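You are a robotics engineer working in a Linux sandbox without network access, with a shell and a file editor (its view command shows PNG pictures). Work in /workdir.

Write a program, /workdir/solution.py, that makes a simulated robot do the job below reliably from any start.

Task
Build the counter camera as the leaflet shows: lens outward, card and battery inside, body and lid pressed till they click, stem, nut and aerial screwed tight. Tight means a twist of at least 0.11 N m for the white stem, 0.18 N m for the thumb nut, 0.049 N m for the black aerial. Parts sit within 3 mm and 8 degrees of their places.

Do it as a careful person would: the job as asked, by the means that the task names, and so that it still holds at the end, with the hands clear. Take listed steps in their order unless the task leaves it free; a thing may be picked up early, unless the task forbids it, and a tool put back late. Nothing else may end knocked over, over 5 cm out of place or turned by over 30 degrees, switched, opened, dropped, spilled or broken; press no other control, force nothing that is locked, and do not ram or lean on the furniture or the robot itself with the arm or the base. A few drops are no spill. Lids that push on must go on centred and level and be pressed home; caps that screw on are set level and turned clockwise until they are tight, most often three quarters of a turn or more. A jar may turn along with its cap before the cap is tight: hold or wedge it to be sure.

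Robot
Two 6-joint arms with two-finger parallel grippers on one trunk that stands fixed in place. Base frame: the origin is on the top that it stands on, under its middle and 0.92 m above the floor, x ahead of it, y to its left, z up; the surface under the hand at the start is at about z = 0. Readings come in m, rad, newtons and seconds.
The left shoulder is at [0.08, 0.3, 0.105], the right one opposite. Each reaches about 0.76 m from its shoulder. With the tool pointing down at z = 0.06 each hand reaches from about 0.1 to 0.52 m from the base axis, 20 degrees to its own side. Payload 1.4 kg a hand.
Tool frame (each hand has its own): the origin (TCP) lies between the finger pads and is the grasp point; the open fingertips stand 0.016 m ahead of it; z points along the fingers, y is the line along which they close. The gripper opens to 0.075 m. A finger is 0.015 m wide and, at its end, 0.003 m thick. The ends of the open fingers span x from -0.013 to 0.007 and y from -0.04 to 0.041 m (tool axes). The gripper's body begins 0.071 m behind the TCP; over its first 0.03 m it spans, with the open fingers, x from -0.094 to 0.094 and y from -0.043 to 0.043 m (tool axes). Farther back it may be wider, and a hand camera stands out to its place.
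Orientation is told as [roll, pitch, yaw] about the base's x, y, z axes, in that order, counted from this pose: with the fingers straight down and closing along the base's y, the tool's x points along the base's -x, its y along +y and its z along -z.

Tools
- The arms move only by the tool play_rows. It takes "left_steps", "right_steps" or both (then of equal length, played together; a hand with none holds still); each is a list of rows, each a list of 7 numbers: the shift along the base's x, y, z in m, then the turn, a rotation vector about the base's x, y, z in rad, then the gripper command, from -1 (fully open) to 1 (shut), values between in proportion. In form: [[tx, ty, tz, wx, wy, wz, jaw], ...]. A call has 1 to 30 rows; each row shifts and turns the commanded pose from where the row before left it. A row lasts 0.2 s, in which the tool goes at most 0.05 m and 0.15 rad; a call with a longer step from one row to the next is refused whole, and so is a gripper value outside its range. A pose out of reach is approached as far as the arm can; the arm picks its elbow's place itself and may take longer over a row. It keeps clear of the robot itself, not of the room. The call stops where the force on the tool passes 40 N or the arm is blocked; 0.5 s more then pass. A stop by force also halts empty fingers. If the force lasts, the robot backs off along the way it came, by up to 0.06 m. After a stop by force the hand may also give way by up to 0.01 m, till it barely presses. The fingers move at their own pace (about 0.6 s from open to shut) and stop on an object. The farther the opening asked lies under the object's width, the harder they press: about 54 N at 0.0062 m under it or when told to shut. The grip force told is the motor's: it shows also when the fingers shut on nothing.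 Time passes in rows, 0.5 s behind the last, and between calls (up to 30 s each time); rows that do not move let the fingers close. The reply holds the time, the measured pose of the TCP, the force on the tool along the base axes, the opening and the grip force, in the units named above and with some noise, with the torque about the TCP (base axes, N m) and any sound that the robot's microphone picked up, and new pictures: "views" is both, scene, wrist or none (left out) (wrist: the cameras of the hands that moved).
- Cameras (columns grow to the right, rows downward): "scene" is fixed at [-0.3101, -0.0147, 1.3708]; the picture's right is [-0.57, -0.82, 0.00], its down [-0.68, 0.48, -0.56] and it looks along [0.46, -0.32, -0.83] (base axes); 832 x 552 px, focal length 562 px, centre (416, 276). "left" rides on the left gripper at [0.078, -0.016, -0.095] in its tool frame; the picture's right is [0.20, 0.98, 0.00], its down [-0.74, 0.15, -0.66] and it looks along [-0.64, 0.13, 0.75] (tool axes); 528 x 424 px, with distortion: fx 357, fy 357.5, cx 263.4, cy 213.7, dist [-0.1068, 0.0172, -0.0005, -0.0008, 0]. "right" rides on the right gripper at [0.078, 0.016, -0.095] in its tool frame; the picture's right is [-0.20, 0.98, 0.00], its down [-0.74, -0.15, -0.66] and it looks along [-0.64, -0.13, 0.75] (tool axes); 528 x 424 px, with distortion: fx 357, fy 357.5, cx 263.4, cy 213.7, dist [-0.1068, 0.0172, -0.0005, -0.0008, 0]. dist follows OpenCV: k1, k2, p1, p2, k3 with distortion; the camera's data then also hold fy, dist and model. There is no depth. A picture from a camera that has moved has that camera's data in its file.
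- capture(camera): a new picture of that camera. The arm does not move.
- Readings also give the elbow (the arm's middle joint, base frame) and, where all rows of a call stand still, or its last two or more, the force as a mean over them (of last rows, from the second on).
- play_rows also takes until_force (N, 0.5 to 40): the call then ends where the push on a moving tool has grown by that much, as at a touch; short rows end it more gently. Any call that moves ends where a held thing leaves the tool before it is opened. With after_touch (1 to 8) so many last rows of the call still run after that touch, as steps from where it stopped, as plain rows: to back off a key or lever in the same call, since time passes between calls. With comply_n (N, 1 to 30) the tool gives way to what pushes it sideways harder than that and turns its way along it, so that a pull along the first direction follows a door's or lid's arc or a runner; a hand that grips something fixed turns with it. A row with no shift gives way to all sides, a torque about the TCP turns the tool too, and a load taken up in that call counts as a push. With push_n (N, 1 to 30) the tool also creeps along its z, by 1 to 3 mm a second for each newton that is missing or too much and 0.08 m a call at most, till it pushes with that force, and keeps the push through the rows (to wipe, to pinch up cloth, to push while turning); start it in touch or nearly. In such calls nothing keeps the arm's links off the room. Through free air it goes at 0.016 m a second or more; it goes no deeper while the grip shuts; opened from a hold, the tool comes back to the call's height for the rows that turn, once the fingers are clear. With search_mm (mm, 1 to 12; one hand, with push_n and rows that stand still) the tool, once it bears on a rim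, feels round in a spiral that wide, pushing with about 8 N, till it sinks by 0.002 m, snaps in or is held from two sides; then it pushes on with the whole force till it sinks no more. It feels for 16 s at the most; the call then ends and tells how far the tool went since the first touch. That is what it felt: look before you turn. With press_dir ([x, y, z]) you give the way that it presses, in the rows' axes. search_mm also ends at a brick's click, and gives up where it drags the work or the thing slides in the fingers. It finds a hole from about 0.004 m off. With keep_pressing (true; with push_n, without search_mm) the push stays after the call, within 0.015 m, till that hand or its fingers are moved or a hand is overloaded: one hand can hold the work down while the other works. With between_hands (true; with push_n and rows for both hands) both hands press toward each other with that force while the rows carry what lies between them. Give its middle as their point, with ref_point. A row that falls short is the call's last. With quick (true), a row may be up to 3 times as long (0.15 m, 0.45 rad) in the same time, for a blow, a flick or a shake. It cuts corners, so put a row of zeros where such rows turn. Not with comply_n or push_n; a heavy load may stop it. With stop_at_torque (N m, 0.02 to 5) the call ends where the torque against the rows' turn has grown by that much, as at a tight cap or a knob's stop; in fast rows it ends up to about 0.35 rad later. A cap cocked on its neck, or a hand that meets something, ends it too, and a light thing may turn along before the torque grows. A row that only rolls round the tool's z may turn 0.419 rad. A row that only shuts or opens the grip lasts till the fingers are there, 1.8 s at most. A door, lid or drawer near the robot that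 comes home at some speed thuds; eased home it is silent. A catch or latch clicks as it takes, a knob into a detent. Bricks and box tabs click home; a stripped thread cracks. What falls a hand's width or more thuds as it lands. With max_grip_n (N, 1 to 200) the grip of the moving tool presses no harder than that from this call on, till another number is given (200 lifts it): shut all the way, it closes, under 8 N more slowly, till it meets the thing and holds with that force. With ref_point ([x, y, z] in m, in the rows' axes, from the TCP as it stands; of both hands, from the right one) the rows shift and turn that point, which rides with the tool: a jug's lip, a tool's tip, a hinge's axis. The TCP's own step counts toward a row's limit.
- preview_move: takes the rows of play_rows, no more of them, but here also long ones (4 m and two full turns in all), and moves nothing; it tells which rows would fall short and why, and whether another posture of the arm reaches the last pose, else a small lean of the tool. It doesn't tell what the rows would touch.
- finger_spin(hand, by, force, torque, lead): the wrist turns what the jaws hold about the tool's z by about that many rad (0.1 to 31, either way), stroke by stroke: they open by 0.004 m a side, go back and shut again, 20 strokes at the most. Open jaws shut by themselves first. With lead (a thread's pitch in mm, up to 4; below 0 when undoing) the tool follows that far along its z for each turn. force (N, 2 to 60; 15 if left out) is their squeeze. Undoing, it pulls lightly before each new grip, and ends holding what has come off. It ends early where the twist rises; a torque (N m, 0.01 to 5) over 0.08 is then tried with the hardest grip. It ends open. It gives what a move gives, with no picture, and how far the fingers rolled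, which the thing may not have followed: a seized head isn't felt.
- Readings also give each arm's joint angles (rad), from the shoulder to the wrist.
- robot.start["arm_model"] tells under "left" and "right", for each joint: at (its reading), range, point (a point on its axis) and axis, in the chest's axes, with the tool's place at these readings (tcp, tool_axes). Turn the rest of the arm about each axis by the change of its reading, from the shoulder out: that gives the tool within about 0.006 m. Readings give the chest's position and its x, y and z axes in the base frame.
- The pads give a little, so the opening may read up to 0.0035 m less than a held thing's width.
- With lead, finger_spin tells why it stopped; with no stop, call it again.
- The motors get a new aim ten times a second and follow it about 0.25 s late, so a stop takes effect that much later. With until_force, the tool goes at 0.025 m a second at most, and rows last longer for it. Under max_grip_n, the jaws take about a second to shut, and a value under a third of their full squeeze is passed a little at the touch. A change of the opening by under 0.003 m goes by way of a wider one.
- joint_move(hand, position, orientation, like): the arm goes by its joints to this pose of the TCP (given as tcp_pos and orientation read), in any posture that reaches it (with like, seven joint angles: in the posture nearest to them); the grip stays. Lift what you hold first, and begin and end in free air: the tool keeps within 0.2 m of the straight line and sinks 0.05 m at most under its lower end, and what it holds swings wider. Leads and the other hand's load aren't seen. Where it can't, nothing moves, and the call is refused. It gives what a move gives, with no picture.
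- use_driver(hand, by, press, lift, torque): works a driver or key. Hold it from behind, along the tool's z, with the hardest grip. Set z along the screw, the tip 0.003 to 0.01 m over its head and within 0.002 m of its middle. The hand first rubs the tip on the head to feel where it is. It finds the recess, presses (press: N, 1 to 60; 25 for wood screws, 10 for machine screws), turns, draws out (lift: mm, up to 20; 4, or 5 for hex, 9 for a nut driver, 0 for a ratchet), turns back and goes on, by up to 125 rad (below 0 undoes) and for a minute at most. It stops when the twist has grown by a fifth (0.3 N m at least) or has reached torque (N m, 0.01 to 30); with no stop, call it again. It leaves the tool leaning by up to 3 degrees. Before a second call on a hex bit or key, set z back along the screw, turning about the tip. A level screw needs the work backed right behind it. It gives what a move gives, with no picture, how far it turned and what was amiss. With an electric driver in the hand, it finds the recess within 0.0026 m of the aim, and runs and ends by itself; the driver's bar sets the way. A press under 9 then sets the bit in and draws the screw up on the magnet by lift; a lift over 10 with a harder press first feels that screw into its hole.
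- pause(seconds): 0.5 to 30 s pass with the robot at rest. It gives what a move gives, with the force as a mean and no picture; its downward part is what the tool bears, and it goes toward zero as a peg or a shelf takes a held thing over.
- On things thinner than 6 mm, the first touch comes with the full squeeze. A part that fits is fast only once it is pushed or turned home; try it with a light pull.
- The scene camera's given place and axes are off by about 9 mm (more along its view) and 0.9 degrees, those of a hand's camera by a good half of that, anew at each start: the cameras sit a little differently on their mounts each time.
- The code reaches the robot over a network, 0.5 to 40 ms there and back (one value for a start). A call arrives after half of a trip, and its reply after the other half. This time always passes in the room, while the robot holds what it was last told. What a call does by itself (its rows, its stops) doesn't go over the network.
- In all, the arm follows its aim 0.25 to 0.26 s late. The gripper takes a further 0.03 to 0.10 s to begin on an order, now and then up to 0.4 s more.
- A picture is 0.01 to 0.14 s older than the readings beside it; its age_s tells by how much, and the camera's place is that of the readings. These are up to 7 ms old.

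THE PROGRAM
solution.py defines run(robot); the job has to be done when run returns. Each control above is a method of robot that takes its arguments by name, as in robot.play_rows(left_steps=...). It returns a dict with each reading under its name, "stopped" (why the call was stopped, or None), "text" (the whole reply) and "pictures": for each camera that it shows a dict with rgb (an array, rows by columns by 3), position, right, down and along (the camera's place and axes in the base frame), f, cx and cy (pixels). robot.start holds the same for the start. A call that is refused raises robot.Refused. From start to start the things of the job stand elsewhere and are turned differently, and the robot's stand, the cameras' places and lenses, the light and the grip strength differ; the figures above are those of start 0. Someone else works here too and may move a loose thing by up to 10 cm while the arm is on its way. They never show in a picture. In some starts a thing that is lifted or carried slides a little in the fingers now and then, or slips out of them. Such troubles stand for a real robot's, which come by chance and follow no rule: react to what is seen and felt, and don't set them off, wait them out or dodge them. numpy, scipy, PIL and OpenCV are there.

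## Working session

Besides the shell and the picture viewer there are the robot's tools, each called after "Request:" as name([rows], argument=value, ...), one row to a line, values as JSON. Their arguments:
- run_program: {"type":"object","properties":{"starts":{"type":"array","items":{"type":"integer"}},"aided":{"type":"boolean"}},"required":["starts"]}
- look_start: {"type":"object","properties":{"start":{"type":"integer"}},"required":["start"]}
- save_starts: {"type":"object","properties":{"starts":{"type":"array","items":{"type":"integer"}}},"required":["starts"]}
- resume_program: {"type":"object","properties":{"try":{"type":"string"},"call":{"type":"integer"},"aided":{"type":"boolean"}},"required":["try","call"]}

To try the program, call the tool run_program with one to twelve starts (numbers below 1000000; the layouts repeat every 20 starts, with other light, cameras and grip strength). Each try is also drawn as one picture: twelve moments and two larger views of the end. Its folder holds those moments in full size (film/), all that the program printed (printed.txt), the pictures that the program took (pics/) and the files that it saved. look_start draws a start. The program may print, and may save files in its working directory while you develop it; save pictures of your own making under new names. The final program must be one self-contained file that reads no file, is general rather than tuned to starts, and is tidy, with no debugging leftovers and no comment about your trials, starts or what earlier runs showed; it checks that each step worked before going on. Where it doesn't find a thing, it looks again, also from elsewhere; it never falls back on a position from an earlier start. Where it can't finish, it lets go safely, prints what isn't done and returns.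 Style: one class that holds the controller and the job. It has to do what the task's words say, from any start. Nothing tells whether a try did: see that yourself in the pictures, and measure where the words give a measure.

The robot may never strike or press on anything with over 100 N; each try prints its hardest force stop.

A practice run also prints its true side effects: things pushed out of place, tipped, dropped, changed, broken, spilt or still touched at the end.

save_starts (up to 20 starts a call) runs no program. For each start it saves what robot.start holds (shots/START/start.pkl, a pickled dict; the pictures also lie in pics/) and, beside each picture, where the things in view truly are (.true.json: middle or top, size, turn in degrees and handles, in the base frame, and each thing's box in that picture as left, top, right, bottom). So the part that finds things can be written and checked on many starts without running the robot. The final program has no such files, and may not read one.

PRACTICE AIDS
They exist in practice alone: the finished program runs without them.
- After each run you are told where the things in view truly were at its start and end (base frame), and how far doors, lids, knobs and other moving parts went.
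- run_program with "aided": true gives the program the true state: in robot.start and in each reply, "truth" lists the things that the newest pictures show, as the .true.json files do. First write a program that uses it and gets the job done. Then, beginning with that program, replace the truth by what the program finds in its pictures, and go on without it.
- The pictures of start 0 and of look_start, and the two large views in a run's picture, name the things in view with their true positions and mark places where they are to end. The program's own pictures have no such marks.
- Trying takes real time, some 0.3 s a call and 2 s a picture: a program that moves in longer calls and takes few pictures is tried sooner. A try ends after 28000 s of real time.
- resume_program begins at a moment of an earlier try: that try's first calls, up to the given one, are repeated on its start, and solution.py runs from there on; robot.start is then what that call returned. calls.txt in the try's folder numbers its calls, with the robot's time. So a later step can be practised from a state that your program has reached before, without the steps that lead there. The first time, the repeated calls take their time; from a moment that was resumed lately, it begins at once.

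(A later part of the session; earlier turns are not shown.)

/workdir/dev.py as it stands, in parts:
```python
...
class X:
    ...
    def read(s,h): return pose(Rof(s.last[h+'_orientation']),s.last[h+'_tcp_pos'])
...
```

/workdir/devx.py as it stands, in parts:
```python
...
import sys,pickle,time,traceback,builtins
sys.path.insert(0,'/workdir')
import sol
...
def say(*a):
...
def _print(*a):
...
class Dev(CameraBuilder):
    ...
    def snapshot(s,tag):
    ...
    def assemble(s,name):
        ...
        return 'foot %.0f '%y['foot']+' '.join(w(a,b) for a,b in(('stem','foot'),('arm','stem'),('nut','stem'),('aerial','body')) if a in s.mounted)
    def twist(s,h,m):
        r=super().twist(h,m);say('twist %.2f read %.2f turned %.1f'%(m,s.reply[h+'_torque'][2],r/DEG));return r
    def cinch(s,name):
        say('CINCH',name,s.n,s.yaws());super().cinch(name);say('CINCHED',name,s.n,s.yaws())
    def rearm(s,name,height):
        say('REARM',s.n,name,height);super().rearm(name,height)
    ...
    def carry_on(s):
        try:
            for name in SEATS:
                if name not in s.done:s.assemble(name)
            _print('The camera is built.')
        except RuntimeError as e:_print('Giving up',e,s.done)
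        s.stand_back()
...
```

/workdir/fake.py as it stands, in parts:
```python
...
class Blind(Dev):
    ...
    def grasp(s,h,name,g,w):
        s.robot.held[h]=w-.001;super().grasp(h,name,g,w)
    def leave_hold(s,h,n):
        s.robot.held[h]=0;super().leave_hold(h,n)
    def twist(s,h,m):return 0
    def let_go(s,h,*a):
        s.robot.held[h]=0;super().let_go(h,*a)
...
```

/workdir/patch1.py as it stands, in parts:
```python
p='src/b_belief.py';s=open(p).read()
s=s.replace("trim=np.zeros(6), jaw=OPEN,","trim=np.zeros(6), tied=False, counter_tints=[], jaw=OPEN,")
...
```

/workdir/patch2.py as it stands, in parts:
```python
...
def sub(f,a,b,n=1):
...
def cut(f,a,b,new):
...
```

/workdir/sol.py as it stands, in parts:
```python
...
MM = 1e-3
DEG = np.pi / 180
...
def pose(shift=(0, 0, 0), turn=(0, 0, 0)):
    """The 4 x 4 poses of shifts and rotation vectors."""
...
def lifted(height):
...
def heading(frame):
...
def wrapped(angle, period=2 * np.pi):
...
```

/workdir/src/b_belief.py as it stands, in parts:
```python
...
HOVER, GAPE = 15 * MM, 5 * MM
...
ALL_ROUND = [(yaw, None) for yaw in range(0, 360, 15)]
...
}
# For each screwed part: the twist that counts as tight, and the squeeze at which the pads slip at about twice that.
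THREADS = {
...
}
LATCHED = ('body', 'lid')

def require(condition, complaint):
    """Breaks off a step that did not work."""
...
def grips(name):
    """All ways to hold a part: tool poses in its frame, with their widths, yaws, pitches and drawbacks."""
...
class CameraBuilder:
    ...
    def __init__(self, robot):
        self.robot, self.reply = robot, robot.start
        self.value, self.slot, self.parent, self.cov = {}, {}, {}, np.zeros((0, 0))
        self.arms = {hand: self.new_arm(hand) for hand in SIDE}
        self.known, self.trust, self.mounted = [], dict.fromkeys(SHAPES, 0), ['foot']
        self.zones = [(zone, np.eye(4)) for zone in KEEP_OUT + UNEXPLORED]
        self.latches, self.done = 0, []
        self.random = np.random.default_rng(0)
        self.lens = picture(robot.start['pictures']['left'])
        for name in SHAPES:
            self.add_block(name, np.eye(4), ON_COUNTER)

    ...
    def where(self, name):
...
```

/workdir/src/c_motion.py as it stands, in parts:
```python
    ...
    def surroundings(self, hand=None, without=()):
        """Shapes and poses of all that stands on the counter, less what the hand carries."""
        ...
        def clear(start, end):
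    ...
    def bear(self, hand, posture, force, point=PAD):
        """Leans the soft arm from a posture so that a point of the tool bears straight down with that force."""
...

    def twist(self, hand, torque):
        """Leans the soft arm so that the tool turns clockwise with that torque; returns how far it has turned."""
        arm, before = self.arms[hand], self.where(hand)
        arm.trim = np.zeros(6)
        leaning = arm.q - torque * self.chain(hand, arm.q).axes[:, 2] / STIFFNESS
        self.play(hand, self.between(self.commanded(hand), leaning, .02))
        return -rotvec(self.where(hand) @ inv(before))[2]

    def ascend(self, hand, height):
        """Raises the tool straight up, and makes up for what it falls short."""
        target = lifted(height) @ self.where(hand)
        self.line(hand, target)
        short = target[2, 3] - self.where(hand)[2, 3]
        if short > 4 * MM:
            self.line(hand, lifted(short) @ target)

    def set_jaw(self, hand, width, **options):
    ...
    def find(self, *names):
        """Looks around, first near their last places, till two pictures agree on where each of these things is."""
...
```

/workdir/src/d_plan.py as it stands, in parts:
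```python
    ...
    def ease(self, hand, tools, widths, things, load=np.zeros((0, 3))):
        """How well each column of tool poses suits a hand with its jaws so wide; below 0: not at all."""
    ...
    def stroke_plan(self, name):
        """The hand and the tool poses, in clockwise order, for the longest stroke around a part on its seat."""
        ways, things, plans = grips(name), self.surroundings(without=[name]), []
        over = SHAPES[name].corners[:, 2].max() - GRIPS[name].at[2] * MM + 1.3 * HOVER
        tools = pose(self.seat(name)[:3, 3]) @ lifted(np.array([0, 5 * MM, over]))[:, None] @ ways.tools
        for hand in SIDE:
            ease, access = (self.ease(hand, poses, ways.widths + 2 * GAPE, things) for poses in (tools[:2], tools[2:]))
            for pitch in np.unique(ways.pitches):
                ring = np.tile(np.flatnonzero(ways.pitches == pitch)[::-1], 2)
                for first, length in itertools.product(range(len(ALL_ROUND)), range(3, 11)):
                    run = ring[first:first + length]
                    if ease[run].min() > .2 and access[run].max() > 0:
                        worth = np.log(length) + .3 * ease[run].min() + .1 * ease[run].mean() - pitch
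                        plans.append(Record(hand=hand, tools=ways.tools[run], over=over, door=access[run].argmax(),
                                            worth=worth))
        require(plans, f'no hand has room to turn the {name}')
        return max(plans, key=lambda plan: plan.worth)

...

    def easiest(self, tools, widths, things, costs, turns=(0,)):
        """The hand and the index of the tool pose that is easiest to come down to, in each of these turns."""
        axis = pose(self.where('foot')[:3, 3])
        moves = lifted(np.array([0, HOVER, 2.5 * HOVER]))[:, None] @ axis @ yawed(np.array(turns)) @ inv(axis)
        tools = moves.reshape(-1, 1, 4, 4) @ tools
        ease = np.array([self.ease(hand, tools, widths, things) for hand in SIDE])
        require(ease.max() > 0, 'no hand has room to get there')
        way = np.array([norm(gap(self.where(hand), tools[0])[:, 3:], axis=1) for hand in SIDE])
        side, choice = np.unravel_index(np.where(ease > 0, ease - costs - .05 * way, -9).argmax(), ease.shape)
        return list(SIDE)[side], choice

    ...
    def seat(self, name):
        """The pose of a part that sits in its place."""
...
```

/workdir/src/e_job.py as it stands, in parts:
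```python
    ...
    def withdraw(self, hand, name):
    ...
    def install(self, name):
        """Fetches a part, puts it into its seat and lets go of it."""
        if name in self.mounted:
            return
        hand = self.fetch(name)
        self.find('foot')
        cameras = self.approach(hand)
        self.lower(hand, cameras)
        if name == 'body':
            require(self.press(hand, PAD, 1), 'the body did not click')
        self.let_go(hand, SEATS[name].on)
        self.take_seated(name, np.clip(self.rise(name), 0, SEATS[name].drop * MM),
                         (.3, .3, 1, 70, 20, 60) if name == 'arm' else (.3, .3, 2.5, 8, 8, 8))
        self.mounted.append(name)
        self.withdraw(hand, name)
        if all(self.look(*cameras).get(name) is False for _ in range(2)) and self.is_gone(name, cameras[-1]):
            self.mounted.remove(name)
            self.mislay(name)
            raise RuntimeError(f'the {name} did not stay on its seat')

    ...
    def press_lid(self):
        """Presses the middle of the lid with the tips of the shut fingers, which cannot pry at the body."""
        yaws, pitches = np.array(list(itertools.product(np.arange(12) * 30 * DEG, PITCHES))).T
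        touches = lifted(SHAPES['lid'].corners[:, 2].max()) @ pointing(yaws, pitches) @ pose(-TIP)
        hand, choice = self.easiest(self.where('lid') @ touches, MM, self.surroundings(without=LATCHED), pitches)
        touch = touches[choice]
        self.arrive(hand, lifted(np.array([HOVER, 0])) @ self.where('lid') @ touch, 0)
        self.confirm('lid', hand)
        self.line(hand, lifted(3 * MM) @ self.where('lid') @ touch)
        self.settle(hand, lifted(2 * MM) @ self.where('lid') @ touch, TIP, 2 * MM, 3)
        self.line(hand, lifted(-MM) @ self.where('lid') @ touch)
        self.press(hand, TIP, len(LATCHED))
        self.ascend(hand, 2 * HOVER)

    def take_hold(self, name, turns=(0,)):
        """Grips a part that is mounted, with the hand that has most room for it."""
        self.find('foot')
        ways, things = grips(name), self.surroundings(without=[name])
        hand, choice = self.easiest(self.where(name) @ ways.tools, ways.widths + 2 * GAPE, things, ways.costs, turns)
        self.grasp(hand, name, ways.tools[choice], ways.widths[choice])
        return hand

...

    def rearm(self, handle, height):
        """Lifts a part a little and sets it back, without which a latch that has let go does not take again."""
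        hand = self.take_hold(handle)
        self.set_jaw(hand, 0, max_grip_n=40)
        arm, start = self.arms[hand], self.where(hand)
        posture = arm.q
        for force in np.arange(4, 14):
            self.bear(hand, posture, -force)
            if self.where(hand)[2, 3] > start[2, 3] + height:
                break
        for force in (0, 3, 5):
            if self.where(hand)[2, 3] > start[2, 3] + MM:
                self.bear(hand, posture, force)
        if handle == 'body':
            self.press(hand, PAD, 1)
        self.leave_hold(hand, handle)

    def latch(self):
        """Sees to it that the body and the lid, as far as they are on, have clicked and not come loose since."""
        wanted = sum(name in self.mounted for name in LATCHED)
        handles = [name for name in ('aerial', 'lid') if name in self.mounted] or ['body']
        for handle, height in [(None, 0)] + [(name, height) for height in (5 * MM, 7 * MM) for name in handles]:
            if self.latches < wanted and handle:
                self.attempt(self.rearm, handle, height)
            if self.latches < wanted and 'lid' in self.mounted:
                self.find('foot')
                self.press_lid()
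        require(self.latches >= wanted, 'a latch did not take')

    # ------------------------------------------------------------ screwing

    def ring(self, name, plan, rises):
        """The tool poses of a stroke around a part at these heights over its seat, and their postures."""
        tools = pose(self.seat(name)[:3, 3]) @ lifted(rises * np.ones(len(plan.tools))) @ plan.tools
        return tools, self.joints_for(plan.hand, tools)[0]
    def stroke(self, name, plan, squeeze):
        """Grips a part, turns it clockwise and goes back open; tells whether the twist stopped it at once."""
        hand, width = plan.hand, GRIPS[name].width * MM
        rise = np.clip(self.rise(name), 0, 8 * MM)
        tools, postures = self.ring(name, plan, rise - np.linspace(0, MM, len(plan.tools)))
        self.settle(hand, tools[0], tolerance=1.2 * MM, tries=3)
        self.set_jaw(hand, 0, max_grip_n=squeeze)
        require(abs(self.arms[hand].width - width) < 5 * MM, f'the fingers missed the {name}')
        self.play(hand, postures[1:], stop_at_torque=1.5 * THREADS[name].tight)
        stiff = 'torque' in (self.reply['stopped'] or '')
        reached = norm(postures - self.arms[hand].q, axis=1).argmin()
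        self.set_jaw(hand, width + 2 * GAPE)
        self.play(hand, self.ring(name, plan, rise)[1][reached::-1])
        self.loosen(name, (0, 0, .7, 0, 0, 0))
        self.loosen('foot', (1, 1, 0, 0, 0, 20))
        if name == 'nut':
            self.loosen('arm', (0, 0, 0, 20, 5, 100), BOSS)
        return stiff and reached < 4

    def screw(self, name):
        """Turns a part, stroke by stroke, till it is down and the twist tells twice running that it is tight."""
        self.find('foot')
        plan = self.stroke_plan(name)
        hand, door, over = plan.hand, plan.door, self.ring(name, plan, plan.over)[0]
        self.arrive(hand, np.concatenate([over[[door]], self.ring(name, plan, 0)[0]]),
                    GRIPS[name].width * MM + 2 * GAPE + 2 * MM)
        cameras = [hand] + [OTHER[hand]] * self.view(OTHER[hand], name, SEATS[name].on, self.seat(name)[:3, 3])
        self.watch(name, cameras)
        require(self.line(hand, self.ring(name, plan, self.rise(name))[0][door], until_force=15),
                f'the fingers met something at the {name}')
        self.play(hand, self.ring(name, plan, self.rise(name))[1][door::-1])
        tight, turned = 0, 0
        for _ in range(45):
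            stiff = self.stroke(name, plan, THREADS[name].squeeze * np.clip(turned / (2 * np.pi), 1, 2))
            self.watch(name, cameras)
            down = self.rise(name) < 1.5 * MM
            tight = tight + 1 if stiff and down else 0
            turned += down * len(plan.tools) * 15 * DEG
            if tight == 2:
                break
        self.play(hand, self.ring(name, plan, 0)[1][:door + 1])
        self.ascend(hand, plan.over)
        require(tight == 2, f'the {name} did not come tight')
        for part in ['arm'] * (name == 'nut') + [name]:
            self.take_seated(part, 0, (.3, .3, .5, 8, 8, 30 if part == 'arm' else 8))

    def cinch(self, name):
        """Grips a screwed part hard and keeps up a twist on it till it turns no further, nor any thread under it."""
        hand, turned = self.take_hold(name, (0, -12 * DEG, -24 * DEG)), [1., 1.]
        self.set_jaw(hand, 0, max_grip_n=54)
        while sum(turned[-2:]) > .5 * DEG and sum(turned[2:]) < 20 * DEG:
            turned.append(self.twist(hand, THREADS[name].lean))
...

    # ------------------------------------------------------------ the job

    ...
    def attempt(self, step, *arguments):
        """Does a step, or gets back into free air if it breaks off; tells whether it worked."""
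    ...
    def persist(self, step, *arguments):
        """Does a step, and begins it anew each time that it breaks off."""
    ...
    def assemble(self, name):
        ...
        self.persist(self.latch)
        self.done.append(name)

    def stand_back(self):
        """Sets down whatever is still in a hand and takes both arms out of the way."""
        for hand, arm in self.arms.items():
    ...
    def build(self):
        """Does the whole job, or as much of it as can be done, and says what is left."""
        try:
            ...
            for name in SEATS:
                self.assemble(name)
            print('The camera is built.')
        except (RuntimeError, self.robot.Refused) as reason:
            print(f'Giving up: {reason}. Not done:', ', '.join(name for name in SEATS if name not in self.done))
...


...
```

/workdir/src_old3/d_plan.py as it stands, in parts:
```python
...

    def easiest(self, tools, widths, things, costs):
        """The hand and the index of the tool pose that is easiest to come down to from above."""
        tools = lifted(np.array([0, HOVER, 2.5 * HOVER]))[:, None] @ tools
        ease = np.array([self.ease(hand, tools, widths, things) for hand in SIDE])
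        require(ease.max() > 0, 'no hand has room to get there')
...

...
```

```bash
cd /workdir; cat > /tmp/p4.py <<'EOF'
import sys; sys.path.insert(0,'/workdir')
from patch2 import *
cut('c_motion.py','    def twist(self','    def ascend','')
cut('e_job.py','    def cinch(self','    # ------------------------------------------------------------ the job','''    def retighten(self):
        """Tightens the nut again, and the stem through it, if the work on the arm has turned that backwards."""
        self.bearings.append(heading(self.where('arm')))
        if wrapped(self.bearings[-1] - np.array(self.bearings)).max() > 4 * DEG:
            self.screw('nut')
            self.bearings.clear()
            self.latch()

''')
cut('b_belief.py','# For each screwed part','LATCHED =','''# For each screwed part: the twist that ends a stroke, well over what counts as tight, and the squeeze at which
# the pads slip a little above that.
THREADS = {
    'stem': Record(twist=.18, squeeze=18),
    'nut': Record(twist=.27, squeeze=22),
    'aerial': Record(twist=.1, squeeze=14),
}
''')
sub('b_belief.py','self.latches, self.done = 0, []','self.latches, self.bearings, self.done = 0, [], []')
sub('e_job.py','1.5 * THREADS[name].tight','THREADS[name].twist')
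sub('d_plan.py','''                for first, length in itertools.product(range(len(ALL_ROUND)), range(3, 11)):''','''                for first, length in itertools.product(range(len(ALL_ROUND)), range(3, longest + 1)):''')
sub('d_plan.py','''        tools = pose(self.seat(name)[:3, 3]) @ lifted(np.array([0, 5 * MM, over]))''','''        longest = 3 if name in self.done else 10
        tools = pose(self.seat(name)[:3, 3]) @ lifted(np.array([0, 5 * MM, over]))''')
sub('e_job.py','''        tight, turned = 0, 0
''','''        tight, turned, bearing = 0, 0, heading(self.where('arm'))
''')
sub('e_job.py','''            if tight == 2:
                break
        self.play''','''            swung = name in self.done and abs(wrapped(heading(self.where('arm')) - bearing)) > 20 * DEG
            if tight == 2 or swung:
                break
        self.play''')
sub('e_job.py','''        self.done.append(name)
''','''        self.done.append(name)
        if 'nut' in self.done:
            self.bearings.append(heading(self.where('arm')))
''')
sub('e_job.py','''        self.bearings.append(heading(self.where('arm')))
        if wrapped(self.bearings[-1] - np.array(self.bearings)).max() > 4 * DEG:
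            self.screw('nut')
            self.bearings.clear()
            self.latch()
''','''        if wrapped(self.bearings[-1] - np.array(self.bearings)).max() > 4 * DEG:
            self.done.remove('stem')
            self.persist(self.screw, 'nut')
            self.persist(self.latch)
            self.done.append('stem')
''')
sub('e_job.py','''                self.assemble(name)
''','''                self.assemble(name)
            self.retighten()
''')
# easiest without turns
cut('d_plan.py','    def easiest(',"        ease = np.array([self.ease(hand, tools, widths",'''    def easiest(self, tools, widths, things, costs):
        """The hand and the index of the tool pose that is easiest to come down to from above."""
        tools = lifted(np.array([0, HOVER, 2.5 * HOVER]))[:, None] @ tools
''')
cut('e_job.py','    def take_hold(','    # ------------------------------------------------------------ screwing','''    def rearm(self, handle, height):
        """Lifts a part a little and sets it back, without which a latch that has let go does not take again."""
        self.find('foot')
        ways, things = grips(handle), self.surroundings(without=[handle])
        hand, choice = self.easiest(self.where(handle) @ ways.tools, ways.widths + 2 * GAPE, things, ways.costs)
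        self.grasp(hand, handle, ways.tools[choice], ways.widths[choice])
        arm, start = self.arms[hand], self.where(hand)[2, 3]
        self.set_jaw(hand, 0, max_grip_n=40)
        posture = arm.q
        for force in range(4, 14):
            if self.where(hand)[2, 3] < start + height:
                self.bear(hand, posture, -force)
        for force in (0, 3) if handle == 'aerial' else (0, 4, 7, 10):
            if self.unlatched():
                self.bear(hand, posture, force)
        self.bear(hand, arm.q, 0)
        self.set_jaw(hand, ways.widths[choice] + 2 * GAPE)
        self.withdraw(hand, handle)

    def unlatched(self):
        return self.latches < sum(name in self.mounted for name in LATCHED)

    def latch(self):
        """Sees to it that the body and the lid, as far as they are on, have clicked and not come loose since."""
        lifts = [('lid', 5), ('aerial', 8), ('lid', 6), ('aerial', 10)] if 'lid' in self.mounted else [('body', 5)]
        for handle, height in [(None, 0)] + lifts:
            if not self.unlatched():
                return
            ready = handle is None or handle in self.mounted and self.attempt(self.rearm, handle, height * MM)
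            if ready and self.unlatched() and 'lid' in self.mounted:
                self.press_lid()
        require(not self.unlatched(), 'a latch did not take')

''')
sub('e_job.py','''        yaws, pitches = np.array(list(itertools.product(np.arange(12)''','''        self.find('foot')
        yaws, pitches = np.array(list(itertools.product(np.arange(12)''')
EOF
python3 /tmp/p4.py && sh mk.sh && python3 - <<'EOF'
s=open('devx.py').read()
i=s.index("    def twist(");j=s.index("    def rearm(")
s=s[:i]+"""    def retighten(s):
        s.snapshot('retighten');say('BEARINGS',np.array(s.bearings)/DEG);super().retighten();say('FINAL',s.yaws())
"""+s[j:]
s=s.replace("""            _print('The camera is built.')""","""            s.retighten();_print('The camera is built.')""")
open('devx.py','w').write(s)
s=open('fake.py').read()
i=s.index("    def leave_hold");j=s.index("    def let_go")
s=s[:i]+"""    def rearm(s,name,n):
        super().rearm(name,n);s.robot.held.clear()
    def retighten(s):
        s.bearings[0]-=.2;super().retighten()
"""+s[j:]
open('fake.py','w').write(s)
EOF
export OMP_NUM_THREADS=1; python3 fake.py 0 | tail -5 & python3 fake.py 12 | tail -5; wait; grep -v "^#\|^glance" /tmp/fk0/log.txt | cut -c1-120 | tail -12;  grep -v "^#\|^glance" /tmp/fk12/log.txt | cut -c1-120 | tail -8
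cat > solution.py <<'EOF'
import sys; sys.path.insert(0,'/workdir')
from devx import *
@guard
def run(robot):
    Dev(robot).build()
EOF
cp solution.py soldev.py
```

```text
The camera is built.
The camera is built.
=== snapshot aerial call 200 t326 cpu48
PICK 200 left aerial yaw 0 pitch 30
FEEL 210 aerial [-0.  -0.  14.5  0.  -0.   0. ] True 1 -> [-0.  -0.   7.5]
stroke 225 aerial 7 False sq14 rise 4.0 foot None
stroke 230 aerial 7 False sq14 rise 0.0 foot None
DONE aerial [353  24 208] y-80 t0 rise 0.0 foot 0 stem-foot 0 arm-stem 0 nut-stem 0 aerial-body 0
=== snapshot retighten call 232 t384 cpu54
BEARINGS [-91.5 -80.  -80.  -80.  -80.  -80. ]
stroke 242 nut 3 True sq22 rise 0.0 foot None
stroke 247 nut 3 True sq22 rise 0.0 foot None
FINAL foot 0 stem-foot 0 arm-stem 0 nut-stem 0 aerial-body 0
PRINT The camera is built.
stroke 216 aerial 7 False sq14 rise 0.0 foot None
DONE aerial [314  56 208] y-160 t0 rise 0.0 foot 0 stem-foot 0 arm-stem 0 nut-stem 0 aerial-body 0
=== snapshot retighten call 218 t352 cpu46
BEARINGS [-171.5 -160.  -160.  -160.  -160.  -160. ]
stroke 228 nut 3 True sq22 rise 0.0 foot None
stroke 233 nut 3 True sq22 rise 0.0 foot None
FINAL foot 0 stem-foot 0 arm-stem 0 nut-stem 0 aerial-body 0
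PRINT The camera is built.
```

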